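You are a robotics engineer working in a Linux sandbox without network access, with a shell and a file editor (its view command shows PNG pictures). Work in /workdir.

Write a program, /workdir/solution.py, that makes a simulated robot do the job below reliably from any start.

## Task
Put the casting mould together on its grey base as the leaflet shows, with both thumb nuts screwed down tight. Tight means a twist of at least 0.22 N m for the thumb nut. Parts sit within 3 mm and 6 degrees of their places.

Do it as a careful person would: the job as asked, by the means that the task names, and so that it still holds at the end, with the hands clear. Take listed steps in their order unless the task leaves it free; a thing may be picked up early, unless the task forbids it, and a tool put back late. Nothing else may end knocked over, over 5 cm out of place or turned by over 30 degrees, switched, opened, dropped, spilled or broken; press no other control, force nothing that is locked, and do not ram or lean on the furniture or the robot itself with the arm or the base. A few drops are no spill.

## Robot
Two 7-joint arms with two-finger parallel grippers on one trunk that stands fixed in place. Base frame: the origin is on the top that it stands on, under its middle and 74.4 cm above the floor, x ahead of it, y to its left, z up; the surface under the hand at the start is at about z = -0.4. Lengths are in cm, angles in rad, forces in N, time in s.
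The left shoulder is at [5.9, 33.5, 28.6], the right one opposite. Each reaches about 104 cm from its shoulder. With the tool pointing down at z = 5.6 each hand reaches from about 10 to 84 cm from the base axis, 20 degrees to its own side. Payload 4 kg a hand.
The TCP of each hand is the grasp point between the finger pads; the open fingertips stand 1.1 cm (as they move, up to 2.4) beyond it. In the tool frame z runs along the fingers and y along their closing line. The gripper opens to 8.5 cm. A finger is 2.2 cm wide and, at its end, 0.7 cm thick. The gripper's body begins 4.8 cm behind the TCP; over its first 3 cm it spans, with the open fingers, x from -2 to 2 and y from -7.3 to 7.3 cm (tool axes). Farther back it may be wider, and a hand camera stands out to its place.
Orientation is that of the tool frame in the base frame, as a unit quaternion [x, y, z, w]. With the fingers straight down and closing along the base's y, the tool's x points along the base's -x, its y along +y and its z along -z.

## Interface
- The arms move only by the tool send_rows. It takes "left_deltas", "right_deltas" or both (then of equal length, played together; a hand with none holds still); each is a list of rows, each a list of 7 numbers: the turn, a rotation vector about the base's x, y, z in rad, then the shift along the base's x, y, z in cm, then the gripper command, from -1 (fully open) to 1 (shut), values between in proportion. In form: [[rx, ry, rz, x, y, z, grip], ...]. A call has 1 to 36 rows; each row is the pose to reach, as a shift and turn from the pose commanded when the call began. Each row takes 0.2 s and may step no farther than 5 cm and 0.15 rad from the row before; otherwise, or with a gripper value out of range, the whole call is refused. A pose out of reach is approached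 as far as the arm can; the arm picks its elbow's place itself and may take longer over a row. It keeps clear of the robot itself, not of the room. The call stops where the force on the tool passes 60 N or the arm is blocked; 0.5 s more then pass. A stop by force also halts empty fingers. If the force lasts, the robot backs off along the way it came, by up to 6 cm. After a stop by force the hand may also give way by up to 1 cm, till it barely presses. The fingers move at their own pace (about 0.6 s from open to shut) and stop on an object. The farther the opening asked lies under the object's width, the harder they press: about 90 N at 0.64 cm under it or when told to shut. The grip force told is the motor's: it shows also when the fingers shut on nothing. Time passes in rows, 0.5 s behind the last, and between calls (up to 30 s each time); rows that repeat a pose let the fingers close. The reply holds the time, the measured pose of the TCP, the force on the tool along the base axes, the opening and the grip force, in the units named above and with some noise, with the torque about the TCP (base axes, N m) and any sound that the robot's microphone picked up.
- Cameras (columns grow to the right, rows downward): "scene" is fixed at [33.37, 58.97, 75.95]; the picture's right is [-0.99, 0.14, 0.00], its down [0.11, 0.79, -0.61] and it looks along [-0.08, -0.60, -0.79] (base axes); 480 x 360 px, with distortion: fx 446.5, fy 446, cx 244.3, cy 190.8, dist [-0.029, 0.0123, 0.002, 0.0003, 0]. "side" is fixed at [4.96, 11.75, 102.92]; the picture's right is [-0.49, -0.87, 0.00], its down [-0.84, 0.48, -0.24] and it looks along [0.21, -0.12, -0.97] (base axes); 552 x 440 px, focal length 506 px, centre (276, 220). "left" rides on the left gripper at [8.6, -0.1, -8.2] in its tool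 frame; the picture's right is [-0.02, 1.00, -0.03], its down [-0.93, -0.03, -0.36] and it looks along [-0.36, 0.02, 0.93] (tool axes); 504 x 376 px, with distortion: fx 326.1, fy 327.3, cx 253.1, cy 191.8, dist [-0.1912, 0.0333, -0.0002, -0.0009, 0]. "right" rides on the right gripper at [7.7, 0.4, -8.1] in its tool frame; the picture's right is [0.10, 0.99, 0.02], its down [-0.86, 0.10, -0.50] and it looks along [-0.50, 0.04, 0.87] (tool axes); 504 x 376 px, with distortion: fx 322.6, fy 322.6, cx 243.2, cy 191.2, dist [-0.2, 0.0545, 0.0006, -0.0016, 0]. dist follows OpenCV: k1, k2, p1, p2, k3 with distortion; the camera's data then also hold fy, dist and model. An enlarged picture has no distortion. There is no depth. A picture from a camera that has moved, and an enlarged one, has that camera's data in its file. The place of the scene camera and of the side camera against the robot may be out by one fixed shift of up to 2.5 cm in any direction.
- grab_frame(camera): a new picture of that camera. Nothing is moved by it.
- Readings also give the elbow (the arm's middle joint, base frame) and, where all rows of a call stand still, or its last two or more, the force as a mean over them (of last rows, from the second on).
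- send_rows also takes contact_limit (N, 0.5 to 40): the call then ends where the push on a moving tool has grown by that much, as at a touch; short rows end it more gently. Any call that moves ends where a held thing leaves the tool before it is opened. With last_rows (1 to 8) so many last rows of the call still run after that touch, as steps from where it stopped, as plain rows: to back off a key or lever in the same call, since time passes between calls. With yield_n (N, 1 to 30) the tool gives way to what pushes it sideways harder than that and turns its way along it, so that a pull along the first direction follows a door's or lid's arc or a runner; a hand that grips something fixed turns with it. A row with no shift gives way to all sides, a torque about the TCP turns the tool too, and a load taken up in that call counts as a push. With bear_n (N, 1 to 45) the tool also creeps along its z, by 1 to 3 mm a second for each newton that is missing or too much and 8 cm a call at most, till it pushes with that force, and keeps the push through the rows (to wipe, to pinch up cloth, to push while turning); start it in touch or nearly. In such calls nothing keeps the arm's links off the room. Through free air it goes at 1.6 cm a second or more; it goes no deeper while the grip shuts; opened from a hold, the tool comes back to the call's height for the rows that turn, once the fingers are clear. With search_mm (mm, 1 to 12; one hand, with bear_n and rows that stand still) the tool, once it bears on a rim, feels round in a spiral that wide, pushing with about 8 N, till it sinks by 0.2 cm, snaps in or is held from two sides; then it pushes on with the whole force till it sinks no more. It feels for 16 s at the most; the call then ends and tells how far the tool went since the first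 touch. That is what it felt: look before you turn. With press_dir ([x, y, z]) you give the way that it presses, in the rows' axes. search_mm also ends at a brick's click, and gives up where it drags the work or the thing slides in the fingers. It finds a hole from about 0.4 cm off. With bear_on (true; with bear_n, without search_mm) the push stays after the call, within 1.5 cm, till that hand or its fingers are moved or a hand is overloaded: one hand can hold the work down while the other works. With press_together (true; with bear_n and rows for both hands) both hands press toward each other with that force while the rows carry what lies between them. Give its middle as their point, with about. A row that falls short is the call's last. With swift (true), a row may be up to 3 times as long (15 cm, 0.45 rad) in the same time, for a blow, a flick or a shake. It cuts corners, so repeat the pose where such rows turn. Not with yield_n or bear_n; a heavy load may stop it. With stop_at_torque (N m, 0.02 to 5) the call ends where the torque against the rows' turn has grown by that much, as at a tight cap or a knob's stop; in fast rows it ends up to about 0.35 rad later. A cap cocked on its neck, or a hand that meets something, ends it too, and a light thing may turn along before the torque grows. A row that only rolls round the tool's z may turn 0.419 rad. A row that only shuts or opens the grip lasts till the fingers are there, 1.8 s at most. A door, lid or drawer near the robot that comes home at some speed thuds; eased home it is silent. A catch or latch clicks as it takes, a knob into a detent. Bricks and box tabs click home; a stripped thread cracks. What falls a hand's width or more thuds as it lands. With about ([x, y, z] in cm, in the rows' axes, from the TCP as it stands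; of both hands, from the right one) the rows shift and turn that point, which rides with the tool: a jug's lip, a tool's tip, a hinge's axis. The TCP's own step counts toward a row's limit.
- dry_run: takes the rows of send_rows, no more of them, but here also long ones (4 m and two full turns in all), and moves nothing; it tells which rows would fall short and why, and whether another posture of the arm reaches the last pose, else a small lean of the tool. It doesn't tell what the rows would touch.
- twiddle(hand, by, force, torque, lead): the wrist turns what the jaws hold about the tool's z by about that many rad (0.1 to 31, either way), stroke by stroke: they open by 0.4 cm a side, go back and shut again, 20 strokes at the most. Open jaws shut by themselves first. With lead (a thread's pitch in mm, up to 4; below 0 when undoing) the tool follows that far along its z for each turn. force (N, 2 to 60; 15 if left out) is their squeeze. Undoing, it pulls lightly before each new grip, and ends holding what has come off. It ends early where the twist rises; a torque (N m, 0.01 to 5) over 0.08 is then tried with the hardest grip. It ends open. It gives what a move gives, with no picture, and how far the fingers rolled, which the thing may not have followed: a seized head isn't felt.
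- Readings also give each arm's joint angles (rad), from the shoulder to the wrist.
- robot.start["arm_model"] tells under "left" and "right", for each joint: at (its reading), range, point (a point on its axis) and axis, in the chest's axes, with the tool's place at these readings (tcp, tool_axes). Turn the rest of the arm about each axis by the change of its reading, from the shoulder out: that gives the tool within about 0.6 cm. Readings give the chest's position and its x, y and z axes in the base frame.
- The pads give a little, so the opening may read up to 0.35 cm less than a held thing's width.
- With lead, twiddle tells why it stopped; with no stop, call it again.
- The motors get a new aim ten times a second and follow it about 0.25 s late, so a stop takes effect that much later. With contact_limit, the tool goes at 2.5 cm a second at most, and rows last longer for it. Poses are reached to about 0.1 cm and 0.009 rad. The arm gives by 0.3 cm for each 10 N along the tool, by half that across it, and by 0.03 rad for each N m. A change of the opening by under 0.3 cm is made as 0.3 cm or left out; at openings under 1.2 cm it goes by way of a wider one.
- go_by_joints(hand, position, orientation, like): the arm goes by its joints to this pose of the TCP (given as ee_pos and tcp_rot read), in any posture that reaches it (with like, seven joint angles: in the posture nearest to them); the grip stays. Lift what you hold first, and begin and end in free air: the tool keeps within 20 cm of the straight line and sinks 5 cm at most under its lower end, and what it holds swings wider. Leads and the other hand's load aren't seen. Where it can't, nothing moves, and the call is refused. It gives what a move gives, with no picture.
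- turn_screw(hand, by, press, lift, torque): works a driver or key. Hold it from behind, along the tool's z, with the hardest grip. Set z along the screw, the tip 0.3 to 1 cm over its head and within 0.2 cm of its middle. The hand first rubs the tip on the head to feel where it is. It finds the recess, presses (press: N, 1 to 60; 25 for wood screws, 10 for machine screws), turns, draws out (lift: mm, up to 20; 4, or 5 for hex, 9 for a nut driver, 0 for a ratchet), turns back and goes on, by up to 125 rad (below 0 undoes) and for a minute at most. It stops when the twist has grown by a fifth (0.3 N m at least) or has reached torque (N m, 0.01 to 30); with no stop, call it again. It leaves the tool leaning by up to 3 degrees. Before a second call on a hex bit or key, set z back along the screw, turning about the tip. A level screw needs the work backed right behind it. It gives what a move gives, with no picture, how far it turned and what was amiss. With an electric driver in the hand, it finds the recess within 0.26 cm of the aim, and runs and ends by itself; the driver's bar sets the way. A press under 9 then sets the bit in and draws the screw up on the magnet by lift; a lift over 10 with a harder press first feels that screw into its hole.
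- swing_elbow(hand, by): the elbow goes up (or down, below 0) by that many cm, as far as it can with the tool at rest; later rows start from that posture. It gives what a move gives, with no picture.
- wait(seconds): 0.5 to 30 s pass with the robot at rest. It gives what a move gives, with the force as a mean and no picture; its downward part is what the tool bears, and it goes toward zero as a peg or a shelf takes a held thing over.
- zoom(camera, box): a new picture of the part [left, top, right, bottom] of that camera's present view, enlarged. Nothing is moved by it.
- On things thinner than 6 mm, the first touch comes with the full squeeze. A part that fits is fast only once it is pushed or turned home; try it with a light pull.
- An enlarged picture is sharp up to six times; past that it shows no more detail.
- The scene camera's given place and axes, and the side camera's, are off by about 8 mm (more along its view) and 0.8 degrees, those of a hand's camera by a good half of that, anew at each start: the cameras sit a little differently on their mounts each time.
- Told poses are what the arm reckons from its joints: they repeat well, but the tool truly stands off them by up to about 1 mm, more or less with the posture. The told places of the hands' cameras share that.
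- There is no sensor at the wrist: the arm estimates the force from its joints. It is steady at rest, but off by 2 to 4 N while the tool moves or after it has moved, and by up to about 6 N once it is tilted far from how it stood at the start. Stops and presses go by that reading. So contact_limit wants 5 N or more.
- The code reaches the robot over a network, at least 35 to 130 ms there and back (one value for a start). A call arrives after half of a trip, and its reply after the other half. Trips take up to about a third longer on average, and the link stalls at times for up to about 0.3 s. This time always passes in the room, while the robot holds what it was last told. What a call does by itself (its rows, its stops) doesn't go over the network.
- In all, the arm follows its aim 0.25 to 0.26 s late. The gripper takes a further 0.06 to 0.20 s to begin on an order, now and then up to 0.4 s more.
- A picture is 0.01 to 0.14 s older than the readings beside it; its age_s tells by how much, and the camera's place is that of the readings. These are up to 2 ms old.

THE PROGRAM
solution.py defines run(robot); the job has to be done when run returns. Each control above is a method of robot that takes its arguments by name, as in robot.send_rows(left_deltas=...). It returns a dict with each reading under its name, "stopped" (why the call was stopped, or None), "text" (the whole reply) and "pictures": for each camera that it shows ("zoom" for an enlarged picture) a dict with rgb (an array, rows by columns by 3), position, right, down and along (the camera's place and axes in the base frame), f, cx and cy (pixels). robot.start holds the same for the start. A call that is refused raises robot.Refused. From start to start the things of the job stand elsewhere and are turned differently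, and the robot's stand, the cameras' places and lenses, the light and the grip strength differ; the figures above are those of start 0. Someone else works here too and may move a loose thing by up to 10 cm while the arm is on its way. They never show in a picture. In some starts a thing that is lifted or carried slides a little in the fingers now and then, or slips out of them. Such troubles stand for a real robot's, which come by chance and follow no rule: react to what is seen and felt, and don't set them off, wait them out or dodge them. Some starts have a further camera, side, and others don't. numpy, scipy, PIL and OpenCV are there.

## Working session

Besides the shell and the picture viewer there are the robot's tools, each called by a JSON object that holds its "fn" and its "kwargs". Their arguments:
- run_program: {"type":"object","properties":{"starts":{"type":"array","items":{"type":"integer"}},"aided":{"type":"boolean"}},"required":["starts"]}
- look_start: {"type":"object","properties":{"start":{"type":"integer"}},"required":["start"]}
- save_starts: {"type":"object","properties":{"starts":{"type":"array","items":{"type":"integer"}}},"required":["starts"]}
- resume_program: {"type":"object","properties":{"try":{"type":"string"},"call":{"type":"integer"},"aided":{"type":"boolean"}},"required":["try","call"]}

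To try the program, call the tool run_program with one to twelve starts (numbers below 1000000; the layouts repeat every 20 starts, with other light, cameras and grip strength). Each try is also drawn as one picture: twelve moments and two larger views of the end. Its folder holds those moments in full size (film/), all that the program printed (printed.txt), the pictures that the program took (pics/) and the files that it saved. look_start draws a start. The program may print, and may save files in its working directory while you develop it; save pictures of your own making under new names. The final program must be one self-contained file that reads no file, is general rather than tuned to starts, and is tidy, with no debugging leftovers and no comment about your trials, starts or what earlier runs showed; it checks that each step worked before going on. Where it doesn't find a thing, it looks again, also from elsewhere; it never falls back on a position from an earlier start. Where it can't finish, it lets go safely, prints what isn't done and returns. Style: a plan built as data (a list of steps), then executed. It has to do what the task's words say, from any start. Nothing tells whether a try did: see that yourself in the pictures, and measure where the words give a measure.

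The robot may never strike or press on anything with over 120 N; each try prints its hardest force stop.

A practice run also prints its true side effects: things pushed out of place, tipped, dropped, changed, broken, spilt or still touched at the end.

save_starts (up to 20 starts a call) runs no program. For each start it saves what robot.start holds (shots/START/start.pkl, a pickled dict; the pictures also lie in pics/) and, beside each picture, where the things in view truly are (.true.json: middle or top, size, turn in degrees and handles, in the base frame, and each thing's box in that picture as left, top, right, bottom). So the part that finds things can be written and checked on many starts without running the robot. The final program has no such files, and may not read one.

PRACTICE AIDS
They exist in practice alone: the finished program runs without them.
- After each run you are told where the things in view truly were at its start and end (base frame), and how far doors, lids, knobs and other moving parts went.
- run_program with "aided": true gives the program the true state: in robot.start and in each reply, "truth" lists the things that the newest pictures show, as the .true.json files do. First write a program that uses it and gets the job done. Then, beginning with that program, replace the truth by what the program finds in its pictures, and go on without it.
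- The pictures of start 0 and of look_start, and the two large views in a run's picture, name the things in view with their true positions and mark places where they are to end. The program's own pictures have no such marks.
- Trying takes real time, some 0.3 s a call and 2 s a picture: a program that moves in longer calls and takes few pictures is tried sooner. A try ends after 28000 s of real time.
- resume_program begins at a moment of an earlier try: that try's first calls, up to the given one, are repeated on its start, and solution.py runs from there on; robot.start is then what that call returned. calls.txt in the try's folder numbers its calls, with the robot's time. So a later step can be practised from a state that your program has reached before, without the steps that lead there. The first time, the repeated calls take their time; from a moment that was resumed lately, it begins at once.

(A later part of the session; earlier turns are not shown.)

```bash
cd /workdir && cat src/g_job.py | head -360
```

```text
# ---------------------------------------------------------------- looking

# Where the cameras stand and what they look at, to cover the table.
LOOKOUTS = [("right", (32, -14, 40), (30, -24)), ("right", (22, -8, 38), (10, -14)),
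            ("right", (32, 5, 40), (34, 5)), ("left", (30, 34, 40), (30, 32)),
            ("left", (22, 10, 38), (10, 14))]
MORE_LOOKOUTS = [("left", (22, 48, 36), (12, 44)), ("left", (36, 22, 36), (42, 24)),
                 ("right", (38, -20, 36), (44, -24)), ("right", (28, -28, 36), (24, -38))]
# The last joint's angle, the tool's lean and its height over the base, for calibration.
CALIBRATION_VIEWS = [(2.4, 0, 20), (2.4, 0, 12), (1.2, 0.5, 12), (0, 0, 12), (0, -0.45, 14), (-1.6, 0.2, 12)]


Lead = namedtuple("Lead", "merit pose")


def best_first(leads):
    return sorted(leads, key=lambda lead: -lead.merit)


class Eyes:
    """Finds things with the hand cameras and keeps the scene up to date."""

    def __init__(self, hands, scene, pilot):
        self.hands, self.scene, self.pilot = hands, scene, pilot
        self.drift = np.zeros(3)  # a look that is repeated is taken from a little elsewhere

    def move_on(self):
        self.drift = self.pilot.random.uniform(-6, 6, 3) * (1, 1, 0)

    def overview(self, name, eye, target):
        """Four enlarged pictures from about that place; none if the arm can't get there."""
        hand = self.hands[HANDS.index(name)]
        stance = self.pilot.viewpoint(hand, hand.facing(eye + self.drift, (*target, 0) + self.drift))
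        if not stance:
            return []
        self.pilot.go(hand, stance)
        return [hand.picture(low, low + 0.52) for low in 0.48 * np.array([(0, 0), (1, 0), (0, 1), (1, 1)])]

    def survey(self):
        """Finds the base and the mat, calibrates the cameras, and notes where the parts lie."""
        scene = self.scene
        stops = [pictures for lookout in LOOKOUTS if (pictures := self.overview(*lookout))]
        found, scale = spot_base(stops if self.drift.any() else stops[-3:], 1.8)
        self.move_on()
        if found.support < 0.5:
            raise Setback("the base was not found")
        scene.base, scene.scale, scene.parts = Part(None, Shape(*base_model(), scale), found.pose), scale, []
        scene.furnish(*spot_mat(stops, scene.table - 0.5))
        self.calibrate()
        for picture in itertools.chain(*stops):
            picture.hand.correct(picture)
        scene.furnish(*spot_mat(stops, scene.table))
        scene.shapes = {kind: Shape(*kind.model(), scene.scale) for kind in KINDS}
        scene.parts = [Part(kind, scene.shapes[kind], scene.base.pose, astray=True)
                       for kind in KINDS for _ in seats_of(kind)]
        for kind in KINDS:
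            self.spot(kind, stops)
        for lookout in MORE_LOOKOUTS:
            if any(part.astray for part in scene.parts) and (pictures := self.overview(*lookout)):
                for kind in filter(scene.strays, KINDS):
                    self.spot(kind, [pictures])
        self.spot_rack(stops)

    def calibrate(self):
        scene, sightings = self.scene, []
        for hand in self.hands[::-1]:
            greys = []
            for view in CALIBRATION_VIEWS[::1 if hand.joints[6] > 0.4 else -1]:
                stance = self.calibration_stance(hand, *view)
                if not stance:
                    continue
                self.pilot.go(hand, stance)
                picture = hand.picture_of(scene.base.pose[None, :3, 3], 9)
                found = fit(scene.base.shape, scene.base.pose, [picture], (1.2, 1.2, 1.8, 0.02, 0.02, 0.06))
                found = closely(scene.base.shape, found.pose, [picture], (1, 1, 1, 0.1, 0.1, 0.1))
                if found.support > 0.75:
                    sightings.append((hand.name, picture.told, inverse(picture.pose) @ found.pose))
                    greys.append(grey_of(found.pose, scene.scale, picture))
            if len(greys) < 3:
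                raise Setback(f"the {hand.name} camera saw too little of the base")
            hand.balance = hand.balance * 90 / np.median(greys, 0)
        pose, scene.scale, corrections = calibrate(sightings, scene.scale)
        scene.base = Part(None, Shape(*base_model(), scene.scale), pose)
        scene.table = pose[2, 3] - BASE_THICKNESS * scene.scale
        for hand in self.hands:
            hand.correction = corrections[hand.name]

    def calibration_stance(self, hand, roll, tilt, height):
        middle = self.scene.base.pose[:3, 3]
        sideways = np.cross(Z, unit((middle - hand.chain.points[0]) * (1, 1, 0)))
        for lean in (0, 0.3, 0.6):
            poses = [shift(middle + height * Z) @ turn(lean * sideways) @ turn(yaw * Z) @ DOWN @ turn(tilt * Y)
                     for yaw in np.arange(16) * PI / 8]
            stances = [self.pilot.viewpoint(hand, [pose]) for pose in poses]
            stance = cheapest(s._replace(cost=abs(s.joints[6] - roll)) for s in stances if s)
            if stance and stance.cost < 0.7:
                return stance
        return None

    def standing_height(self, kind):
        return self.scene.table + self.scene.shapes[kind].half[2] + kind.plate * RACK_FLOOR * self.scene.scale

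    def stands(self, part):
        """Whether a part stands upright on the table or in the rack."""
        upright = abs(part.pose[2, 2]) if part.kind.reversible else part.pose[2, 2]
        return upright > 0.99 and abs(part.pose[2, 3] - self.standing_height(part.kind)) < 0.4

    def spot(self, kind, stops):
        """Finds the missing parts of a kind, as far as the pictures show them standing upright."""
        scene, shape = self.scene, self.scene.shapes[kind]
        hidden = [scene.floor(RACK_TOP * scene.scale)] if kind.plate else []
        found = []
        for pictures in stops:
            matches = standing_matches(kind, shape, pictures, self.standing_height(kind),
                                       area_around(pictures[0].eye, 38))
            for score, pose in [match for match in matches if self.vacant(kind, match[1])][:6]:
                result = fit(shape, pose, pictures, (0.25, 0.25, 0.1, 0, 0, 0.3 / np.linalg.norm(shape.half[:2])),
                             hidden + scene.things() + scene.stand)
                if result.support > 0.72 and result.share > 0.4:
                    found.append((score + result.support, result.pose))
        for _, pose in sorted(found, key=lambda pair: -pair[0]):
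            if scene.strays(kind) and self.vacant(kind, pose):
                scene.note(scene.strays(kind)[0], pose)

    def spot_rack(self, stops):
        """Finds the rack under the plates that stand in it."""
        scene, shape = self.scene, Shape(*rack_model(), self.scene.scale)
        plates = [part.pose for part in scene.parts if part.kind.plate and not part.astray]
        if not plates:
            raise Setback("the rack was not found")
        pictures = min(stops, key=lambda pictures: distance(pictures[0].pose, plates[0]))
        fits = [fit(shape, plates[0] @ shift(0, y, scene.table - plates[0][2, 3]), pictures,
                    (0.3, 0.3, 0, 0, 0, 0.03), scene.solids()) for y in RACK_SLOTS * scene.scale]
        scene.rack = Part(None, shape, max(fits, key=lambda found: found.support).pose)

    def vacant(self, kind, pose):
        """Whether a part can be here: not in another thing, nor among the neighbour's round caps."""
        if kind.turns == 0 and (inverse(self.scene.mat) @ pose)[1, 3] > self.scene.edges[1]:
            return False
        return clearance(np.array([[*pose[:3, 3], 0.7]]), self.scene.things() + self.scene.stand) > 0

    def look_at(self, target, reach, flaw=lambda ray: 12 * (1 - ray[2])):
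        """A picture of what lies within reach of a target, from above unless flaw() says otherwise."""
        hand = self.pilot.look(target, flaw)
        return hand and hand.picture_of(target[None], reach)

    def places_round(self, pose):
        """Places that cover the table, from that pose outward."""
        scene, (right, left) = self.scene, self.scene.edges
        grid = apply(scene.mat, np.array([(x, y, 3) for x in (-2, -17, -32, -47)
                                          for y in np.linspace(right + 5, left + 3, 7)]))
        here = np.r_[pose[:2, 3], scene.table + 3]
        return [here, *sorted(grid + self.drift, key=lambda place: np.linalg.norm(place - here))]

    def find_mould(self):
        """Finds the mould again after it has been pushed about."""
        scene, mould, span = self.scene, self.scene.mould(), np.arange(-13, 13.1, 0.5)
        shifts = np.array([(x, y, 0) for x in span for y in span])
        self.move_on()
        if picture := self.look_at(scene.base.pose[:3, 3] + self.drift, 24):
            field, rough = spread(sharp_lines(picture.rgb), 4), []
            for pose in (scene.base.pose @ turn(yaw * Z) for yaw in np.arange(-PI / 2, PI / 2, 0.04)):
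                scores = glance(mould, pose, shifts, picture, field)
                rough.append(Lead(scores.max(), shift(shifts[scores.argmax()]) @ pose))
            found = max((fit(mould, pose, [picture], (0.6, 0.6, 0.1, 0, 0, 0.05), scene.solids(scene.built()))
                         for _, pose in best_first(rough)[:12]), key=lambda found: found.evidence)
            if found.support > 0.55 and found.share > 0.5:
                scene.move_mould(raised(found.pose, scene.base.pose[2, 3] - found.pose[2, 3]))
                scene.base.astray = False

    def search(self, part):
        """Looks all over the table for a part that may lie in any attitude."""
        scene = self.scene
        self.move_on()
        for place in self.places_round(part.pose):
            leads = [lead.pose for lead in self.leads(part, self.views(part, place, 9), []) if lead.merit > 0.2]
            for _ in range(2):
                near = [lead for lead in leads if distance(lead, leads[0]) < 4]
                leads = [lead for lead in leads if distance(lead, leads[0]) >= 4]
                if near and (pose := self.confirm(part, near[:4])) is not None:
                    for other in scene.parts:
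                        inside = clearance(skin(other.solids(), 0.7), part.shape.solids(pose)) < -0.3
                        other.astray |= inside and other.seat is None
                    scene.note(part, pose)
                    return
        part.missed += 1

    def views(self, part, place, border):
        """Pictures of a place from above and, if that one is promising, from two more sides."""
        things, rays, backdrops = self.scene.things([part]), [], []
        points = place + np.c_[circle(1, count=6), np.ones(6)]

        def flaw(ray):
            hidden = np.any([solid.hides(points, place + 35 * ray, 0) for solid in things], 0).mean()
            return 5 * hidden + sum(16 * abs(ray @ other - 0.72) for other in rays) if rays else 12 * (1 - ray[2])

        while len(rays) < 3 and (picture := self.look_at(place, part.shape.reach + border, flaw)):
            rays.append(unit(picture.eye - place))
            backdrops.append(Backdrop(picture, place, self.scene, part))
            if not backdrops[0].promising():
                return []
        return backdrops

    def possible(self, part, pose, error):
        """Whether, within that error, a part rests so on something, and is not another one of its kind."""
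        scene = self.scene
        if any(alike(part.kind, other.pose, pose @ flip, 1.2, 0.4) for other in scene.known() for flip in WAYS_UP
               if other.kind is part.kind):
            return False
        return abs(clearance(skin(part.shape.solids(pose), 0.8), [scene.floor(), *scene.things([part])])) < error

    def tumble(self, part, pose, backdrops):
        """Fits a part whose pose is only roughly known in every respect."""
        pictures = [backdrop.picture for backdrop in backdrops]
        for slack in (1.0, 0.4):
            pose = fit(part.shape, pose, pictures, slack * np.repeat((0.6, 0.2), 3), self.scene.solids([part])).pose
        scores, shares = np.transpose([b.verdict(self.snap(part, pose, b.picture).pose) for b in backdrops])
        return Lead(scores @ shares / (0.8 * shares + 0.2).sum(), pose)

    def snap(self, part, pose, picture):
        """Fits a part to one picture, by no more than a camera's place may be out."""
        return fit(part.shape, pose, [picture], (0.25, 0.25, 0.2, 0, 0, 0.01), self.scene.solids([part]),
                   pointing(pose[:3, 3], picture.eye))

    def way_up(self, part, pose, pictures):
        """How much the pictures speak for a pose, and against the same one turned over."""
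        if part.kind.reversible:
            return 0
        telling, solids, total = part.shape.unlike(FLIP), self.scene.solids([part]), 0
        for picture in pictures:
            seen, lines = self.snap(part, pose, picture).pose, sharp_lines(picture.rgb)
            weight = unit(apply(inverse(pose), picture.eye))[1] ** 2 if part.kind.plate else 0.2
            for sign, flip in zip(BOTH, WAYS_UP):
                for trace in traces_of(telling, seen @ flip, [picture], solids, seen):
                    found = trace.on(spread(lines, max(1.2, 0.04 * trace.zoom))) > 0.2
                    total += sign * weight * trace.weights @ (found - 0.5)
        return total

    def leads(self, part, backdrops, guesses):
        """The poses, the guesses among them, at which the pictures seem to show a part; the likeliest first."""
        rough, guesses = [], list(guesses)
        for backdrop in backdrops:
            for pose in tumbled_matches(part.kind, backdrop, 300):
                shifts = np.outer(np.arange(-9, 9.1, 0.3), unit(backdrop.picture.eye - pose[:3, 3]))
                scores = sum(glance(part.shape, pose, shifts, b.picture, b.field) for b in backdrops)
                rough.append(Lead(scores.max(), shift(shifts[scores.argmax()]) @ pose))
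        for _, pose in best_first(rough)[:500]:
            fresh = len(guesses) < 14 and not any(alike(part.kind, pose, other, 1.2, 0.35) for other in guesses)
            if fresh and self.possible(part, pose, 1.8) and max(b.tint(pose) for b in backdrops) > 0.15:
                guesses.append(pose)
        leads = best_first(self.tumble(part, pose, backdrops) for pose in guesses)
        leads += [self.tumble(part, lead.pose @ FLIP, backdrops) for lead in leads[:2]]
        return best_first(lead for lead in leads if self.possible(part, lead.pose, 0.7))

    def confirm(self, part, guesses):
        """The pose of a part as near pictures from three sides agree on it, or None."""
        backdrops = self.views(part, guesses[0][:3, 3], 2.5)
        leads = self.leads(part, backdrops, guesses) if len(backdrops) > 1 else []
        if not leads or leads[0].merit < 0.35:
            return None
        overturned = self.way_up(part, leads[0].pose, [backdrop.picture for backdrop in backdrops]) < 0
        return self.settled(part, leads[0].pose @ WAYS_UP[int(overturned)])

    def settled(self, part, pose):
        """The pose made exact where it shows that the part lies level, or on the table."""
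        up = pose[2, :3]
        axis = np.round(0.5 * up / np.cos(0.08))
        pose = pose @ turn(np.cross(axis, up))
        if not part.kind.turns:
            pose = pose @ turn(np.arctan2(pose[2, 1], pose[2, 0]) * Z)
        lift = apply(pose, part.shape.points)[:, 2].min() - self.scene.table
        return raised(pose, -lift) if lift < 0.3 else pose

    def refit(self, part, pictures, slack, pivot=None):
        return fit(part.shape, part.pose, pictures, slack, self.scene.solids([part]), pivot)

    def check_loose(self, hand, part, slack):
        """Looks whether a part still lies as it lay, and notes its exact place."""
        picture = hand.picture_of(part.points(), 1 + slack)
        spin = 0.1 * bool(part.kind.turns or abs(part.pose[2, 2]) < 0.99)
        found = self.refit(part, [picture], (slack, slack, 0.02, 0, 0, spin), shift(part.pose[:3, 3]))
        if found.support < 0.5:
            part.astray = True
            raise Setback(f"a {part.kind.name} is not where it was")
        part.pose = found.pose

    def mould_pictures(self, hand, part, slack):
        """Pictures of a part at the mould from both hands, made to agree on where the mould is."""
        scene, mould, pictures = self.scene, self.scene.mould(), []
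        others = scene.solids(scene.built()) + (part.solids() if part.astray else [])
        foot = shift(*part.pose[:2, 3], scene.base.pose[2, 3] + 1)
        points = np.vstack([part.points(), apply(foot, np.r_[np.eye(3), -np.eye(3)] * (4, 4, 1))])
        for viewer in (hand, self.pilot.other(hand)):
            picture = viewer.picture_of(points, 2.5)
            picture.fingers += [b.at(hand.pose) for b in finger_boxes(hand.opening) if viewer is not hand]
            found = fit(mould, scene.base.pose, [picture], (slack, slack, 0.15, 0.002, 0.002, 0.05 * slack),
                        others, foot)
            if found.support > 0.45:
                if not pictures:
                    scene.move_mould(found.pose)
                picture.reseat(scene.base.pose @ inverse(found.pose))
                pictures.append(picture)
        if not pictures:
            scene.base.astray = True
            raise Setback("the mould is not where it was")
        return pictures

    def check_held(self, hand, pictures, slack):
        """Measures how the part lies in the fingers."""
        part = hand.load
        for slide in (slack, 1.4):
            slip = (slide, 0.15, slide, 0.02, 0.3 * slide, 0.01)
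            found = self.refit(part, pictures, slip, hand.pose @ shift(0, 0, 1.5))
            if found.support > 0.5:
                spin = difference(np.eye(4), inverse(found.pose) @ part.pose)[5] * (not part.kind.turns)
                part.pose = found.pose @ turn(spin * Z)
                hand.hold = inverse(part.pose) @ hand.pose
                if self.way_up(part, part.pose, pictures) < -2:
                    hand.hold = FLIP @ hand.hold
                    raise Setback(f"the {part.kind.name} is upside down in the fingers")
                return
        raise Setback(f"the {part.kind.name} does not show in the fingers")

    def sight_spot(self, hand, spot, slack):
        """Measures the held part over a free spot; gives that spot."""
        self.check_held(hand, [viewer.picture_of(hand.load.points(), 2) for viewer in self.hands], slack)
        return spot

    def sight_seat(self, hand, seat, slack):
        """Measures the held part against the mould; gives the pose at which it will go in."""
        part, scene = hand.load, self.scene
        pictures = self.mould_pictures(hand, part, slack)
        self.check_held(hand, pictures, slack)
        guides = scene.guides(part.shape, seat) if part.kind.plate else []
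        for guide in guides:
            found = self.refit(guide, pictures, (0.06, 0.06, 0.01, 0, 0, 0.06 / guide.shape.half[0]))
            if found.support > 0.6 and found.share > 0.3:
                guide.pose = found.pose
        place = scene.base.pose @ seat
        if not guides:
            return place
        arms = np.array([difference(place, guide.pose)[:3] for guide in guides]) * (1, 1, 0)
        plays = np.array([difference(scene.base.pose @ guide.seat, guide.pose)[:3] for guide in guides]) * (1, 1, 0)
        return moved(place, np.r_[plays.mean(0), np.cross(arms, plays).sum(0) / (arms ** 2).sum()])

    def check_seated(self, hand, part):
        """Looks whether a part that was let go sits in its seat."""
        pictures = self.mould_pictures(hand, part, 0.25)
        found = self.refit(part, pictures, (0.2, 0.2, 0.3, 0.03, 0.03, 0.05 * bool(part.kind.turns)))
        if found.support > 0.5:
            self.scene.note(part, found.pose)
        if part.seat is None:
            part.astray = True
            raise Setback(f"a {part.kind.name} does not sit in its place")

    def check_nut(self, hand, nut):
        """Measures where a nut is on its stud; gives the gap under it."""
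        found = self.refit(nut, self.mould_pictures(hand, nut, 0.4), (0.1, 0.1, 0.5, 0, 0, 0))
```

```bash
cd /workdir && sed -n 361,700p src/g_job.py
```

```text
        if found.support < 0.45:
            nut.seat, nut.astray = None, True
            raise Setback("a thumb nut does not show on its stud")
        nut.pose = found.pose
        return self.scene.gap_under(nut)


# ---------------------------------------------------------------- the work

# Where a part is tried in turn, round the place at which it should go in.
PROBES = [(0, 0), (0, 0), (0.06, 0), (-0.06, 0), (0, 0.06), (0, -0.06), *circle(0.12, count=8)]
ATTITUDES = [turn(vector) for vector in (0 * X, PI * X, PI / 2 * X, -PI / 2 * X, PI / 2 * Y, -PI / 2 * Y)]
TRIES = 12
FREE_TWIST, SNUG_TWIST, ENOUGH_TWIST, FIRM_TWIST, TIGHT_TWIST = 0.07, 0.13, 0.26, 0.33, 0.45  # N m


class Worker:
    """Carries out the steps of the plan."""

    def __init__(self, robot):
        readings = dict(robot.start)
        self.hands = [Hand(robot, name, readings) for name in HANDS]
        self.scene = Scene(self.hands)
        self.pilot = Pilot(self.hands, self.scene)
        self.eyes = Eyes(self.hands, self.scene, self.pilot)

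    def carry_out(self, step):
        """Works at a step, again and again after setbacks; tells whether it got done."""
        for _ in range(TRIES):
            try:
                for hand in sorted(self.hands, key=lambda hand: bool(hand.load)):
                    hand.leave()
                step.action(self, *step.arguments)
                return True
            except Setback as setback:
                print(f"{step.what}: {setback}")
        return False

    def look_over(self):
        self.eyes.survey()

    def take_stock(self, kind):
        """Looks for the mould and for the parts of a kind, as far as their places are in doubt."""
        scene = self.scene
        if scene.base.astray:
            self.eyes.find_mould()
        for part in scene.strays(kind):
            if part.missed < 2:
                self.eyes.search(part)
        if scene.base.astray:
            raise Setback("the mould was not found")

    def fill_seats(self, kind, seats):
        """Fits all parts of a kind."""
        scene, rise = self.scene, kind.entry * self.scene.scale + 1.5
        for _ in range(8 * len(seats)):
            self.take_stock(kind)
            places = [scene.base.pose @ seat for seat in scene.open_seats(kind)]
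            if not places:
                return
            if hand := next((hand for hand in self.hands if hand.load), None):
                self.place(hand, places, rise)
            else:
                self.fetch(kind, places, rise)
        raise Setback(f"no grip on a {kind.name} served")

    def fetch(self, kind, places, rise):
        """Takes up a part, a fallen one first; one that can't be gripped where it lies is pushed free."""
        loose = self.scene.loose(kind)
        fallen = [part for part in loose if not self.eyes.stands(part)]
        for parts in filter(None, (fallen, [part for part in loose if part not in fallen])):
            if grasp := (self.pilot.grasp(parts, places, rise, TILTS[:1] if kind is NUT else TILTS)
                         or self.pilot.grasp(parts, self.scene.spots(parts[0]), 3.0) or self.pilot.salvage(parts)):
                return self.pick(grasp)
            if shove := self.pilot.shove(parts[0]):
                return self.push(parts[0], shove)
        for part in loose:
            part.astray = True
        raise Setback(f"a {kind.name} can't be reached" if loose else f"no {kind.name} was found")

    def place(self, hand, places, rise):
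        """Fits the held part; one that can't go in as it is held is put down or passed on instead."""
        pilot, part = self.pilot, hand.load
        hand.attempts += 1
        if hand.attempts > 3:
            self.put_aside(hand)
        elif (part.kind is not NUT or hand.hold[2, 2] < -0.995) and (access := pilot.put(hand, places, rise)):
            self.insert(hand, access)
        elif access := pilot.put(hand, self.scene.spots(part), 3.0):
            self.set_down(hand, access)
        elif meeting := pilot.meeting(hand, places, rise):
            self.hand_over(hand, meeting)
        else:
            self.put_aside(hand)

    def push(self, part, shove):
        hand = shove.hand
        hand.grip(0)
        self.pilot.enter(hand, shove.access)
        hand.move(shove.access.gate, 1.8)
        part.astray = True
        hand.sink(shove.start, 0.3)
        hand.sink(shift((SHOVE_LENGTH + 0.7) * shove.way) @ hand.pose, 0.3, -shove.way)
        hand.move(shift(-0.8 * shove.way) @ hand.pose)
        hand.leave()

    def pick(self, grasp):
        hand, part, access = grasp.hand, grasp.part, grasp.access
        part.pose = access.place
        hand.grip(WIDEST)
        self.pilot.enter(hand, access)
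        self.eyes.check_loose(hand, part, 0.6)
        hand.grip(grasp.width + GAPE)
        hand.move(shift(3 * access.way) @ part.pose @ grasp.grip, 1.8)
        self.eyes.check_loose(hand, part, 0.3)
        part.astray = True
        self.take(grasp)
        part.astray = False
        hand.leave()

    def take(self, grasp):
        """Brings the open fingers round a part and shuts them on it."""
        hand, part = grasp.hand, grasp.part
        goal = part.pose @ grasp.grip
        hand.sink(goal, 0.3, grasp.access.way)
        if distance(hand.pose, goal) > 0.45:
            raise Setback(f"the fingers met something on the way to a {part.kind.name}")
        hand.grip(0)
        if not hand.feels(grasp.width):
            hand.asked = min(max(grasp.width, hand.opening) + GAPE, WIDEST)
            raise Setback(f"the fingers missed a {part.kind.name}")
        hand.load, hand.hold, hand.width, hand.attempts = part, grasp.grip, grasp.width, 0

    def hand_over(self, giver, meeting):
        grasp, part = meeting.take, giver.load
        taker = grasp.hand
        self.pilot.enter(giver, meeting.give)
        taker.grip(WIDEST)
        self.pilot.travel(taker, grasp.access.hover)
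        taker.visit = grasp.access
        giver.move(meeting.give.place @ giver.hold, 1.8)
        self.eyes.sight_spot(giver, None, 0.7)
        taker.grip(grasp.width + GAPE)
        taker.move(part.pose @ grasp.grip @ shift(-4 * Z), 1.8)
        self.eyes.sight_spot(giver, None, 0.3)
        self.take(grasp)
        self.release(giver)
        giver.leave()
        taker.leave()

    def lower(self, hand, access, entry, sight):
        """Lowers the held part into the place that sight() gives, and feels round where it catches."""
        part = hand.load
        self.pilot.enter(hand, access)
        self.pilot.watch(hand, part, hand.hold)
        height, misses = entry * self.scene.scale, 0
        hand.move(raised(sight(0.7), height + 1.2) @ hand.hold, 1.0)
        while misses < len(PROBES):
            place = moved(sight(0.3), np.r_[PROBES[misses], 0, 0, 0, 0])
            hand.move(raised(place, height + 0.6) @ hand.hold, 0.3)
            hand.sink(raised(place, -0.3) @ hand.hold, 0.16)
            reached = part.pose[2, 3] - place[2, 3]
            if reached < 0.15:
                return
            misses, height = 0 if reached < height - 0.3 else misses + 1, reached
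            hand.move(raised(hand.pose, 1.0), 0.5)
        raise Setback(f"a {part.kind.name} does not go in")

    def release(self, hand):
        hand.load = None
        hand.grip(hand.opening + 1.0)

    def set_down(self, hand, access):
        entry = hand.load.kind.plate * (RACK_TOP - RACK_FLOOR)
        self.lower(hand, access, entry, lambda slack: self.eyes.sight_spot(hand, access.place, slack))
        hand.load.pose = access.place
        self.release(hand)
        hand.leave()

    def put_aside(self, hand):
        """Puts the held part down by feel, on whichever face the grip allows, to be looked at anew."""
        part = hand.load
        for attitude in ATTITUDES:
            if access := self.pilot.put(hand, self.scene.spots(part, attitude), 3.0):
                self.pilot.enter(hand, access)
                hand.move(access.gate, 0.5, contact_limit=8)
                hand.sink(raised(access.place, -0.3) @ hand.hold, 0.16)
                part.astray = True
                self.release(hand)
                return hand.leave()
        raise Setback(f"there is no place to put a {part.kind.name} down")

    def insert(self, hand, access):
        part, seat = hand.load, inverse(self.scene.base.pose) @ access.place
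        self.lower(hand, access, part.kind.entry, lambda slack: self.eyes.sight_seat(hand, seat, slack))
        part.astray = True
        if part.kind is NUT:
            hand.load = None
            hand.twist(2 * PI, FREE_TWIST, PITCH * self.scene.scale)
        else:
            self.release(hand)
        hand.move(raised(hand.pose, 3), 1)
        self.eyes.check_seated(hand, part)
        hand.leave()

    def reach_nut(self, nut):
        """Brings a hand over a nut on its stud, and the other one's camera beside it."""
        grasp = cheapest(grasp for hand in self.hands for grasp in self.pilot.picks(hand, nut, NUT.pinches[0], 0, []))
        if not grasp:
            raise Setback("a thumb nut can't be reached")
        grasp.hand.grip(grasp.width + GAPE)
        self.pilot.enter(grasp.hand, grasp.access)
        self.pilot.watch(grasp.hand, nut, grasp.grip)
        self.eyes.check_nut(grasp.hand, nut)
        return grasp

    def turn_nut(self, grasp, by, torque):
        hand, middle = grasp.hand, (grasp.part.pose @ grasp.grip)[:3, 3]
        hand.width = grasp.width
        hand.sink(shift(middle) @ turn(yaw_of(hand.pose @ DOWN) * Z) @ DOWN, 0.3)
        held = hand.twist(by, torque, PITCH * self.scene.scale)
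        hand.leave()
        return held

    def run_down(self, gap):
        """Runs the nuts down to that far above the collar: one tightened alone would lever it up."""
        self.fill_seats(NUT, seats_of(NUT))
        for nut in self.scene.all_of(NUT):
            for torque in (FREE_TWIST, FREE_TWIST, SNUG_TWIST):
                grasp = self.reach_nut(nut)
                way = self.scene.gap_under(nut) - gap
                held = self.turn_nut(grasp, 2 * PI * way / (PITCH * self.scene.scale), torque)
                if self.eyes.check_nut(grasp.hand, nut) < (4 if held else 2) * gap:
                    break
            else:
                raise Setback("a thumb nut does not go down")

    def tighten(self, *torques):
        """Turns each nut till it holds against the first of the torques that the fingers don't slip under."""
        self.fill_seats(NUT, seats_of(NUT))
        for nut in sorted(self.scene.all_of(NUT), key=self.scene.gap_under, reverse=True):
            for torque in torques:
                grasp = self.reach_nut(nut)
                if self.turn_nut(grasp, 8, torque):
                    break
            else:
                raise Setback("a thumb nut is not tight yet")
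            if self.eyes.check_nut(grasp.hand, nut) > 0.15:
                raise Setback("a thumb nut is stuck above the collar")

    def stand_back(self):
        for hand in self.hands:
            if hand.load:
                self.put_aside(hand)
        for hand in self.hands:
            self.pilot.park(hand)


# ---------------------------------------------------------------- the plan
# A seat is (x, y, z, yaw) in the base's frame, in the kit's proportions.

Step = namedtuple("Step", "what action arguments", defaults=((),))
STAND_BACK = Step("take the hands clear", Worker.stand_back)
PLAN = [
    Step("look over the table", Worker.look_over),
    Step("set the square cores on their pegs", Worker.fill_seats,
         (SQUARE_CORE, [(i * CORE_AT, -i * CORE_AT, CORE_HALF, 0) for i in BOTH])),
    Step("set the round cores on their pegs", Worker.fill_seats,
         (ROUND_CORE, [(i * CORE_AT, i * CORE_AT, CORE_HALF, 0) for i in BOTH])),
    Step("stand the posts in their sockets", Worker.fill_seats,
         (POST, [(i * POST_AT, j * POST_AT, 1.5, 0) for i in BOTH for j in BOTH])),
    Step("slide the walls into the posts", Worker.fill_seats,
         (WALL, [(0, i * POST_AT, 2, 0) for i in BOTH] + [(i * POST_AT, 0, 2, PI / 2) for i in BOTH])),
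    Step("hang the blue divider in the walls", Worker.fill_seats, (BLUE_DIVIDER, [(0, 0, 2, 0)])),
    Step("cross it with the yellow divider", Worker.fill_seats, (YELLOW_DIVIDER, [(0, 0, 2, PI / 2)])),
    Step("lay the collar over the studs", Worker.fill_seats, (COLLAR, [(0, 0, WALL_TOP + 0.4, 0)])),
    Step("start the thumb nuts on the studs", Worker.fill_seats,
         (NUT, [(i * STUD_X, 0, COLLAR_TOP + NUT_HALF + NUT_TRAVEL, 0) for i in BOTH])),
    Step("run both nuts down to the collar", Worker.run_down, (0.05,)),
    Step("draw both nuts snug", Worker.tighten, (SNUG_TWIST,)),
    Step("tighten both nuts", Worker.tighten, (TIGHT_TWIST, FIRM_TWIST, ENOUGH_TWIST)),
    Step("try that both nuts hold", Worker.tighten, (FIRM_TWIST, ENOUGH_TWIST)),
    STAND_BACK,
]


def seats_of(kind):
    return next(step.arguments[1] for step in PLAN if step.arguments[:1] == (kind,))


def run(robot):
    worker = Worker(robot)
    for index, step in enumerate(PLAN):
        if not worker.carry_out(step):
            worker.carry_out(STAND_BACK)
            print("Not done: " + "; ".join(rest.what for rest in PLAN[index:]))
            return
    print("The mould is put together, with both thumb nuts tight.")
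```

```bash
cd /workdir && cat src/c_vision.py src/d_arm.py
```

```text
# ---------------------------------------------------------------- pictures

def lookup(image, pixels):
    pixels = pixels.astype(np.float32)
    return cv2.remap(image, pixels[..., 0], pixels[..., 1], cv2.INTER_LINEAR,
                     borderMode=cv2.BORDER_REPLICATE)


def edge_field(image, faint=3.0):
    """For each pixel, the doubled direction of its gradient; about 1 long on a clear edge."""
    gx = cv2.Sobel(image, cv2.CV_32F, 1, 0, scale=1 / 8)
    gy = cv2.Sobel(image, cv2.CV_32F, 0, 1, scale=1 / 8)
    xx, yy, xy = (gx * gx).sum(2), (gy * gy).sum(2), (gx * gy).sum(2)
    level = cv2.dilate(xx + yy, np.ones((3, 3))) + faint ** 2
    return np.dstack([xx - yy, 2 * xy]) / level[..., None]


def sharp_lines(image):
    """The edge field thinned to lines, without soft shadows and faint grain."""
    fine, coarse = (cv2.GaussianBlur(image, (0, 0), softness) for softness in (0.8, 2.5))
    slopes = [np.sqrt(sum(cv2.Sobel(blurred, cv2.CV_32F, i, 1 - i, scale=1 / 8) ** 2 for i in (0, 1)).sum(2))
              for blurred in (fine, coarse)]
    crests = cv2.Canny(cv2.convertScaleAbs(fine, alpha=0.8), 12, 24, L2gradient=True) > 0
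    crests[:3] = crests[-3:] = crests[:, :3] = crests[:, -3:] = False
    return unit(edge_field(fine)) * (crests * np.clip((slopes[0] - 1.2 * slopes[1] - 2) / 3, 0, 1))[..., None]


def spread(field, by):
    """Widens the thin lines of an edge field by so many pixels."""
    field = 2.5 * by * (cv2.GaussianBlur(field, (0, 0), by) - 0.5 * cv2.GaussianBlur(field, (0, 0), 4 * by))
    return field / np.maximum(np.linalg.norm(field, axis=2, keepdims=True), 1)


def doubled(normals):
    return np.c_[normals[:, 0] ** 2 - normals[:, 1] ** 2, 2 * normals[:, 0] * normals[:, 1]]


class Picture:
    """A picture with its camera: `told` is the camera's given pose, `pose` the corrected one."""

    def __init__(self, data, hand=None):
        self.hand, self.fingers = hand, []
        self.raw = np.asarray(data["rgb"])
        self.rgb = self.raw.astype(np.float32)
        self.pose = self.told = make_pose(data["position"], [data["right"], data["down"], data["along"]])
        self.focal = np.array([data["f"], data.get("fy", data["f"])])
        self.centre = np.array([data["cx"], data["cy"]]) - 0.5
        self.lens = np.array(data.get("dist", np.zeros(5)), float)
        self.size = np.array(self.raw.shape[1::-1])

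    @property
    def eye(self):
        return self.pose[:3, 3]

    def reseat(self, motion):
        """Moves the camera to where the picture shows it to be."""
        self.pose = motion @ self.pose

    def project(self, points, pose=None):
        pose = self.pose if pose is None else pose
        local = (points - pose[:3, 3]) @ pose[:3, :3]
        depth = np.maximum(local[..., 2], 1e-3)
        x, y = local[..., 0] / depth, local[..., 1] / depth
        k1, k2, p1, p2, k3 = self.lens
        r2 = np.minimum(x * x + y * y, 1.6)
        gain = 1 + r2 * (k1 + r2 * (k2 + r2 * k3)) + 2 * np.clip(p1 * y + p2 * x, -0.01, 0.01)
        return np.stack([x * gain + p2 * r2, y * gain + p1 * r2], -1) * self.focal + self.centre

    def ground(self, pixels, height):
        """The points at that height which pixels of a picture without distortion show."""
        rays = np.c_[(pixels - self.centre) / self.focal, np.ones(len(pixels))] @ self.pose[:3, :3].T
        return self.eye + rays * (height - self.eye[2]) / np.minimum(rays[:, 2:], -0.05)

    def contains(self, pixels, border=3):
        return ((pixels > border) & (pixels < self.size - 1 - border)).all(-1)

    def shows(self, points, others=()):
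        shown = self.contains(self.project(points))
        for solid in [*self.fingers, *others]:
            shown &= ~solid.hides(points, self.eye, 0.04)
        return shown


class Trace:
    """The edges of a shape at a pose, as one picture should show them."""

    def __init__(self, shape, pose, picture, others, pivot):
        points, tangents, weights = shape.contour(pose, picture.eye)
        shown = picture.shows(points, others)
        points, tangents = points[shown], tangents[shown]
        self.picture, self.points, self.weights = picture, points, weights[shown]
        self.share = self.weights.sum() / max(weights.sum(), 1)
        self.pixels = picture.project(points)
        along = unit(picture.project(points + 0.01 * tangents) - self.pixels)
        self.along, self.normals = along, along[:, ::-1] * (1, -1)
        self.zoom = picture.focal[0] / np.linalg.norm(pose[:3, 3] - picture.eye)
        axes = pivot[:3, :3].T
        motions = [*axes, *(np.cross(axis, points - pivot[:3, 3]) for axis in axes)]
        self.flow = np.stack([picture.project(points + 1e-3 * m) - self.pixels
                              for m in motions], -1) * 1e3

    def offsets(self, window):
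        """How far off, in pixels, the picture has an edge by each sample (nan for none)."""
        steps = np.arange(-np.ceil(window) - 1.5, np.ceil(window) + 1.6, 0.5)
        line = self.pixels[:, None] + steps[:, None] * self.normals[:, None]
        colours = sum(lookup(self.picture.rgb, line + t * self.along[:, None])
                      for t in (-1.5, 0, 1.5)) / 6
        rise = colours[:, 4:] + colours[:, 3:-1] - colours[:, 1:-3] - colours[:, :-4]
        slope = np.linalg.norm(rise, axis=2)
        before, here, after, steps = slope[:, :-2], slope[:, 1:-1], slope[:, 2:], steps[3:-3]
        peaks = (here >= before) & (here >= after) & (here > 5)
        merit = peaks * np.sqrt(here) * np.exp(-(steps / window) ** 2)
        best = np.arange(len(merit)), merit.argmax(1)
        bend = np.minimum(before[best] - 2 * here[best] + after[best], -1e-6)
        found = steps[best[1]] + 0.25 * (before[best] - after[best]) / bend
        return np.where(merit[best] > 0, found, np.nan)

    def on(self, field):
        """How well each sample lies on an edge of an edge field."""
        return (lookup(field, self.pixels[None])[0] * doubled(self.normals)).sum(1)

    def lengths(self):
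        """How many pixels of edge each sample stands for."""
        gaps = np.linalg.norm(np.diff(self.pixels, axis=0), axis=1)
        return np.minimum(np.r_[np.inf, gaps], np.r_[gaps, np.inf]).clip(0, 0.9 * self.zoom)


def glance(shape, pose, shifts, picture, field):
    """A quick score for a shape at a pose that is shifted by each of the shifts."""
    points, tangents, weights = shape.contour(pose, picture.eye)
    some = slice(None, None, len(points) // 400 + 1)
    along = unit(picture.project(points + 0.01 * tangents) - picture.project(points))
    edges = lookup(field, picture.project(points[some] + shifts[:, None]))
    return -(edges * doubled(along[some])).sum(2) @ weights[some] / weights[some].sum()


# support: the share of the edges in view that are found; share: how much of the shape is in view
Fit = namedtuple("Fit", "pose support share evidence", defaults=(0.0, 0.0, 0.0))


def traces_of(shape, pose, pictures, others, pivot):
    traces = [Trace(shape, pose, picture, others, pivot) for picture in pictures]
    return [trace for trace in traces if len(trace.weights) >= 6]


def nudged(pose, pivot, change):
    return pivot @ shift(change[:3]) @ turn(change[3:]) @ inverse(pivot) @ pose


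def roughly(shape, pose, pictures, slack, others=(), pivot=None):
    """Searches within the slack (shifts and turns in the pivot's axes) for the best pose."""
    pivot = pose if pivot is None else pivot
    traces = traces_of(shape, pose, pictures, others, pivot)
    if not traces:
        return pose
    random, slack = np.random.default_rng(0), np.array(slack, float)
    fields = [edge_field(cv2.GaussianBlur(t.picture.rgb, (0, 0), 0.7)) for t in traces]
    changes = np.r_[np.zeros((1, 6)), random.uniform(-1, 1, (3000, 6)) * slack]
    for spread in (0.12, 0.06, 0.03):
        scores = 0
        for trace, field in zip(traces, fields):
            some = slice(None, None, len(trace.weights) // 200 + 1)
            flow = trace.flow[some]
            sweep = np.median(np.linalg.norm(flow * slack, axis=(1, 2)))
            field = cv2.GaussianBlur(field, (0, 0), np.clip(0.5 * spread * sweep, 1, 12))
            pixels = trace.pixels[some] + np.tensordot(changes, flow, (1, 2))
            wanted = doubled(trace.normals[some]) * trace.weights[some, None]
            scores = scores + np.tensordot(lookup(field, pixels), wanted)
        scores *= 1 - 0.02 * ((changes / np.maximum(slack, 1e-6)) ** 2).sum(1)
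        best = changes[np.argsort(-scores)[:20]]
        changes = np.r_[best, np.repeat(best, 50, 0) + random.normal(0, 0.6, (1000, 6)) * spread * slack]
    return nudged(pose, pivot, best[0])


def closely(shape, pose, pictures, slack, others=(), pivot=None):
    """Draws a pose that is about right onto the edges in the pictures."""
    pivot = pose if pivot is None else pivot
    stiffness = np.diag(1 / np.maximum(slack, 1e-6) ** 2)
    change = np.zeros(6)
    for reach in (0.15, 0.08, 0.05, 0.04):
        traces = traces_of(shape, nudged(pose, pivot, change), pictures, others, pivot)
        if not traces:
            return Fit(pose)
        windows = [max(1.5, reach * trace.zoom) for trace in traces]
        misses = np.concatenate([t.offsets(w) / w for t, w in zip(traces, windows)])
        rates = np.concatenate([np.einsum("ni,nij->nj", t.normals, t.flow) / w
                                for t, w in zip(traces, windows)])
        weights = np.concatenate([trace.weights for trace in traces])
        misses, step = np.nan_to_num(misses, nan=1e3), np.zeros(6)
        for width in (1.0, 0.7, 0.5, 0.4, 0.4):
            trust = weights / (1 + ((misses - rates @ step) / width) ** 2) ** 2
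            step = np.linalg.solve(rates.T * trust @ rates + stiffness,
                                   rates.T @ (trust * misses) - stiffness @ change)
        change += step
    support = np.average(np.abs(misses - rates @ step) < 0.6, weights=weights)
    return Fit(nudged(pose, pivot, change), support, max(trace.share for trace in traces),
               weights.sum() * (support - 0.5))


def fit(shape, pose, pictures, slack, others=(), pivot=None):
    pivot = pose if pivot is None else pivot
    pose = roughly(shape, pose, pictures, slack, others, pivot)
    return closely(shape, pose, pictures, slack, others, pivot)


# ---------------------------------------------------------------- the arms

DOWN = turn(PI * Y)
WIDEST = 8.5
GAPE = 1.2  # how much wider than a part the fingers open to pass it


class Setback(Exception):
    """An attempt failed in a way that another one may mend."""


class Refusal(Setback):
    """The robot would not do what was asked."""


def fingertip(opening):
    """How far the fingertips stand beyond the TCP."""
    return np.sqrt(5.75 ** 2 - (opening / 2 - 0.55) ** 2) - 3.33


def finger_boxes(opening):
    tip, pad = fingertip(opening), opening / 2
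    tiers = [(1.1, pad, pad + 0.75, tip, tip - 0.6), (1.1, pad, pad + 1.35, tip - 0.6, tip - 3.7),
             (1.4, pad, pad + 3.1, tip - 3.7, tip - 5.6), (1.95, pad, pad + 1.4, tip - 3.7, -4.5),
             (1.95, 0.6, pad + 1.2, -4.0, -7.0), (0.9, 3.0, 4.6 + pad / 2, tip - 5.0, -6.0),
             (0.9, 3.0, 6.3 + pad / 4, -5.0, -9.0)]
    return [box((-x, x), (i * y0, i * y1), zs) for x, y0, y1, *zs in tiers for i in BOTH]


def skin(boxes, step):
    """Points all over the boxes, as balls (x, y, z, radius) without size."""
    points = []
    for b in boxes:
        axes = [np.linspace(-h, h, int(2 * h / step) + 2) for h in b.half]
        grid = np.stack(np.meshgrid(*axes), -1).reshape(-1, 3)
        grid = apply(b.pose, grid[(np.abs(grid) > b.half - 1e-6).any(1)])
        points.append(grid[b.gap(grid) < 0.2 * b.corner + 1e-3])
    points = np.vstack(points)
    return np.c_[points, np.zeros(len(points))]


def carried(poses, balls):
    """The balls, given in a frame, at each of that frame's poses."""
    return np.vstack([np.c_[apply(pose, balls[:, :3]), balls[:, 3]] for pose in poses])


def clearance(balls, solids, enough=3.0):
    """The least gap between balls and solids, as far as it is under `enough`."""
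    low = (balls[:, :3] - balls[:, 3:]).min(0) - enough
    high = (balls[:, :3] + balls[:, 3:]).max(0) + enough
    for solid in solids:
        middle, span = solid.pose[:3, 3], np.abs(solid.pose[:3, :3]) @ solid.half
        if (middle + span > low).all() and (middle - span < high).all():
            near = balls[(np.abs(balls[:, :3] - middle) < span + balls[:, 3:] + enough).all(1)]
            if len(near):
                enough = min(enough, (solid.gap(near[:, :3]) - near[:, 3]).min())
    return enough


class Chain:
    """The kinematics of one arm."""

    def __init__(self, model, chest):
        self.limits = np.array(model["range"])
        self.points, self.axes = np.array(model["point"]) + chest, unit(np.array(model["axis"]))
        self.tcp = make_pose(np.add(model["tcp"], chest), model["tool_axes"])
        upright = self.frames(-np.array([model["at"]]))[0]
        self.tcp = upright[6] @ self.tcp
        self.points = np.array([apply(f, p) for f, p in zip(upright, self.points)])
        self.axes = np.round([f[:3, :3] @ a for f, a in zip(upright, self.axes)])

    def frames(self, joints):
        """How each link is displaced, for each row of joint angles."""
        frame, frames = np.eye(4), []
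        for point, axis, angles in zip(self.points, self.axes, joints.T):
            step = np.tile(np.eye(4), (len(angles), 1, 1))
            step[:, :3, :3] = Rotation.from_rotvec(angles[:, None] * axis).as_matrix()
            step[:, :3, 3] = point - step[:, :3, :3] @ point
            frame = frame @ step
            frames.append(frame)
        return np.stack(frames, 1)

    def tools(self, joints):
        return self.frames(joints)[:, 6] @ self.tcp

    def balls(self, joints):
        """Balls that cover the arm from above the shoulder to the gripper's palm."""
        frames = self.frames(np.atleast_2d(joints))
        shoulder, elbow, wrist = (frames[:, i, :3] @ np.r_[self.points[i], 1] for i in (1, 3, 5))
        tcp = (frames[:, 6] @ self.tcp)[:, :3, 3]
        balls = [(elbow, 6.0), (wrist, 5.0)]
        balls += [(shoulder + t * (elbow - shoulder), 4.9) for t in np.linspace(0.4, 0.9, 6)]
        balls += [(elbow + t * (wrist - elbow), 4.3) for t in np.linspace(0.15, 0.85, 6)]
        balls += [(wrist + t * (tcp - wrist), 4.2) for t in np.linspace(0.12, 0.66, 6)]
        return np.vstack([np.c_[middle, np.full(len(middle), r)] for middle, r in balls])

    def postures(self, pose):
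        """Joint angles for a pose, for several elbow places and both wrist flips, and their costs."""
        swivel = np.repeat([0, -0.3, 0.3, -0.6, 0.6, -1.0, 1.0], 2)
        flip, sign = np.resize(BOTH, len(swivel)), self.axes[:, 2]
        upper, fore = np.diff(self.points[[1, 3, 5], 2])
        goal = apply(pose @ inverse(self.tcp), self.points[5])
        aim = np.tile(goal - np.r_[self.points[0, :2], self.points[1, 2]], (len(swivel), 1))
        for _ in range(3):
            bend = np.arccos(np.clip(((aim ** 2).sum(1) - upper ** 2 - fore ** 2) / (2 * upper * fore), -1, 1))
            out, aside = fore * np.sin(bend) * [np.cos(swivel), sign[2] * np.sin(swivel)]
            radial = np.sqrt(np.maximum((aim[:, :2] ** 2).sum(1) - aside ** 2, 0))
            joints = np.c_[sign[0] * (np.arctan2(aim[:, 1], aim[:, 0]) - np.arctan2(aside, radial)),
                           np.arctan2(radial, aim[:, 2]) - np.arctan2(out, upper + fore * np.cos(bend)),
                           swivel, bend]
            forearm = self.frames(joints)[:, 3]
            miss = goal - forearm[:, :3] @ np.r_[self.points[5], 1]
            aim += miss
        w = forearm[:, :3, :3].transpose(0, 2, 1) @ pose[:3, :3] @ self.tcp[:3, :3].T
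        joints = np.c_[joints, sign[4] * np.arctan2(flip * w[:, 1, 2], flip * w[:, 0, 2]),
                       flip * np.arccos(np.clip(w[:, 2, 2], -1, 1)),
                       sign[6] * np.arctan2(flip * w[:, 2, 1], -flip * w[:, 2, 0])]
        spare = np.minimum(joints - self.limits[:, 0], self.limits[:, 1] - joints).min(1)
        cost = (0.6 * np.abs(swivel) + 0.2 * np.abs(joints[:, 4]) + 4 * np.maximum(0.3 - spare, 0)
                + 3 * np.maximum(0.35 - np.abs(joints[:, 5]), 0) + 2 * np.maximum(0.9 - bend, 0))
        possible = (spare > 0.06) & (bend > 0.4) & (np.linalg.norm(miss, axis=1) < 0.3)
        return joints, np.where(possible, cost, np.inf)


class Hand:
    """One arm with its gripper and camera."""

    def __init__(self, robot, name, readings):
        self.robot, self.name, self.readings = robot, name, readings
        self.chain = Chain(robot.start["arm_model"][name], robot.start["chest position"])
        self.lens = Picture(robot.start["pictures"][name])
        self.told_mount = inverse(self.pose) @ self.lens.told
        self.correction, self.balance = np.eye(4), 1.0
        self.aim, self.asked = self.pose, WIDEST
        self.load, self.hold = None, None  # the part in the fingers, and the tool's pose in its frame
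        self.width = 0.0                   # the part's width between the fingers
        self.attempts = 0                  # how often it was tried to place the part with this grip
        self.visit = None                  # the access by which the hand has gone in among things

    def read(self, what):
        return np.array(self.readings[f"{self.name}_{what}"])

    @property
    def pose(self):
        return shift(self.read("ee_pos")) @ turn(Rotation.from_quat(self.read("tcp_rot")).as_rotvec())

    @property
    def joints(self):
        return self.read("joint angles")

    @property
    def opening(self):
        return float(self.read("width"))

    @property
    def mount(self):
        return self.told_mount @ self.correction

    def balls(self, opening, step):
        """Balls, in the tool's frame, that cover the fingers, the palm and the cameras on the wrist."""
        return np.vstack([skin(finger_boxes(opening), step), self.body()])

    def body(self):
        return np.array([(*apply(self.mount, -1.2 * Z), 3.0), (-4.0, 0, -9.0, 2.8),
                         *((5.6, y, -16.3, 2.4) for y in (-3, 0, 3)), *((0, 0, -z, 4.2) for z in (10, 15, 20))])

    def call(self, control, **arguments):
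        try:
            reply = getattr(self.robot, control)(**arguments)
        except self.robot.Refused as refusal:
            raise Refusal(f"the {self.name} arm refused {control}: {refusal}") from None
        self.readings.update({key: value for key, value in reply.items() if key.startswith(HANDS)})
        if control != "zoom":
            self.aim = self.pose
        if part := self.load:
            part.pose = self.pose @ inverse(self.hold)
            if not self.feels(self.width) or "left the tool" in (reply["stopped"] or ""):
                part.astray, self.load, self.asked = True, None, self.width + GAPE
                raise Setback(f"a {part.kind.name} slipped out of the fingers")
        return reply

    def feels(self, width):
        """Whether the fingers have stopped on something this wide."""
        return -min(0.4, width / 2) < self.opening - width < 0.3

    def send(self, changes, **options):
        grip = float(np.clip(1 - 2 * self.asked / WIDEST, -1, 1))
        rows = [[*map(float, change[3:]), *map(float, change[:3]), grip] for change in changes]
        aim = moved(self.aim, changes[-1])
        reply = self.call("send_rows", **{f"{self.name}_deltas": rows}, **options)
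        self.aim = moved(aim, difference(aim, self.pose) * (1 if reply["stopped"] else 0.45))
        return reply

    def move(self, goal, step=2.5, **options):
        """Goes straight to a pose, in rows of about `step`."""
        change = difference(self.aim, goal)
        count = int(max(np.linalg.norm(change[:3]) / step, np.linalg.norm(change[3:]) / 0.1)) + 1
        return self.send(np.linspace(0, change, min(count, 36) + 1)[1:], **options)

    def sink(self, goal, step, way=Z):
        """Lines up with a pose and goes to it against `way`, or as far as the first touch."""
        change = difference(self.aim, goal)
        depth = change[:3] @ way
        left = np.linspace(depth, 0, min(int(abs(depth) / step) + 1, 36) + 1)[1:]
        self.send(change - np.outer(left, np.r_[way, 0, 0, 0]), contact_limit=8)

    def grip(self, opening):
        self.asked = opening
        if abs(opening - self.opening) > 0.2:
            self.send(np.zeros((1, 6)))

    def leave(self):
        """Comes out from among things the way it went in."""
        if visit := self.visit:
            if not self.load:
                self.grip(self.asked)
            depth = difference(self.pose, visit.gate)[:3] @ visit.way
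            if depth > 0.2:
                self.move(shift(depth * visit.way) @ self.pose, 0.9)
            self.move(visit.hover.pose, 2)
            self.visit = None

    def swing(self, goal, joints):
        """Goes to a pose by the joints."""
        reply = self.call("go_by_joints", hand=self.name, position=goal[:3, 3].tolist(),
                          orientation=Rotation.from_matrix(goal[:3, :3]).as_quat().tolist(), like=joints.tolist())
        if reply["stopped"] or distance(self.pose, goal) > 2:
            raise Setback(f"the {self.name} arm stopped on its way: {reply['stopped']}")

    def twist(self, by, torque, pitch):
        """Screws a nut on by so much; tells whether the twist rose to the torque before that."""
        while by > 0.3:
            reply = self.call("twiddle", hand=self.name, by=float(min(by, 30)), torque=torque, lead=float(10 * pitch))
            self.asked = self.width + GAPE
            if reply["stopped"]:
                return "rose to the torque" in reply["stopped"]
            by -= max(reply["fingers rolled"], 1)
        return False

    def facing(self, eye, target):
        """The tool poses at which the camera looks from a place at a target."""
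        return [pointing(eye, target) @ turn(roll * Z) @ inverse(self.mount) for roll in np.arange(12) * PI / 6]

    def picture(self, low, high):
        """An enlarged picture of a part of the view, given in shares of its width and height."""
        corners = np.r_[low * self.lens.size, high * self.lens.size]
        data = self.call("zoom", camera=self.name, box=corners.tolist())["pictures"]["zoom"]
        picture = Picture(data, self)
        self.correct(picture)
        tool = self.tool_in(picture)
        picture.fingers = [b.at(tool) for b in finger_boxes(self.opening)]
        return picture

    def correct(self, picture):
        picture.pose = picture.told @ self.correction
        picture.rgb = (picture.raw * self.balance).astype(np.float32)

    def picture_of(self, points, border):
        """A picture that the points fill, with so many cm round them."""
        camera = self.pose @ self.mount
        around = points[:, None] + border * np.r_[camera[:3, :2].T, -camera[:3, :2].T]
        shares = np.clip(self.lens.project(around.reshape(-1, 3), camera) / self.lens.size, 0, 1)
        half = np.clip(np.ptp(shares, axis=0).max() / 2, 0.1, 0.5)
        middle = np.clip((shares.min(0) + shares.max(0)) / 2, half, 1 - half)
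        return self.picture(middle - half, middle + half)

    def tool_in(self, picture):
        """The tool's pose at the time of a picture."""
        return picture.told @ inverse(self.told_mount)
```

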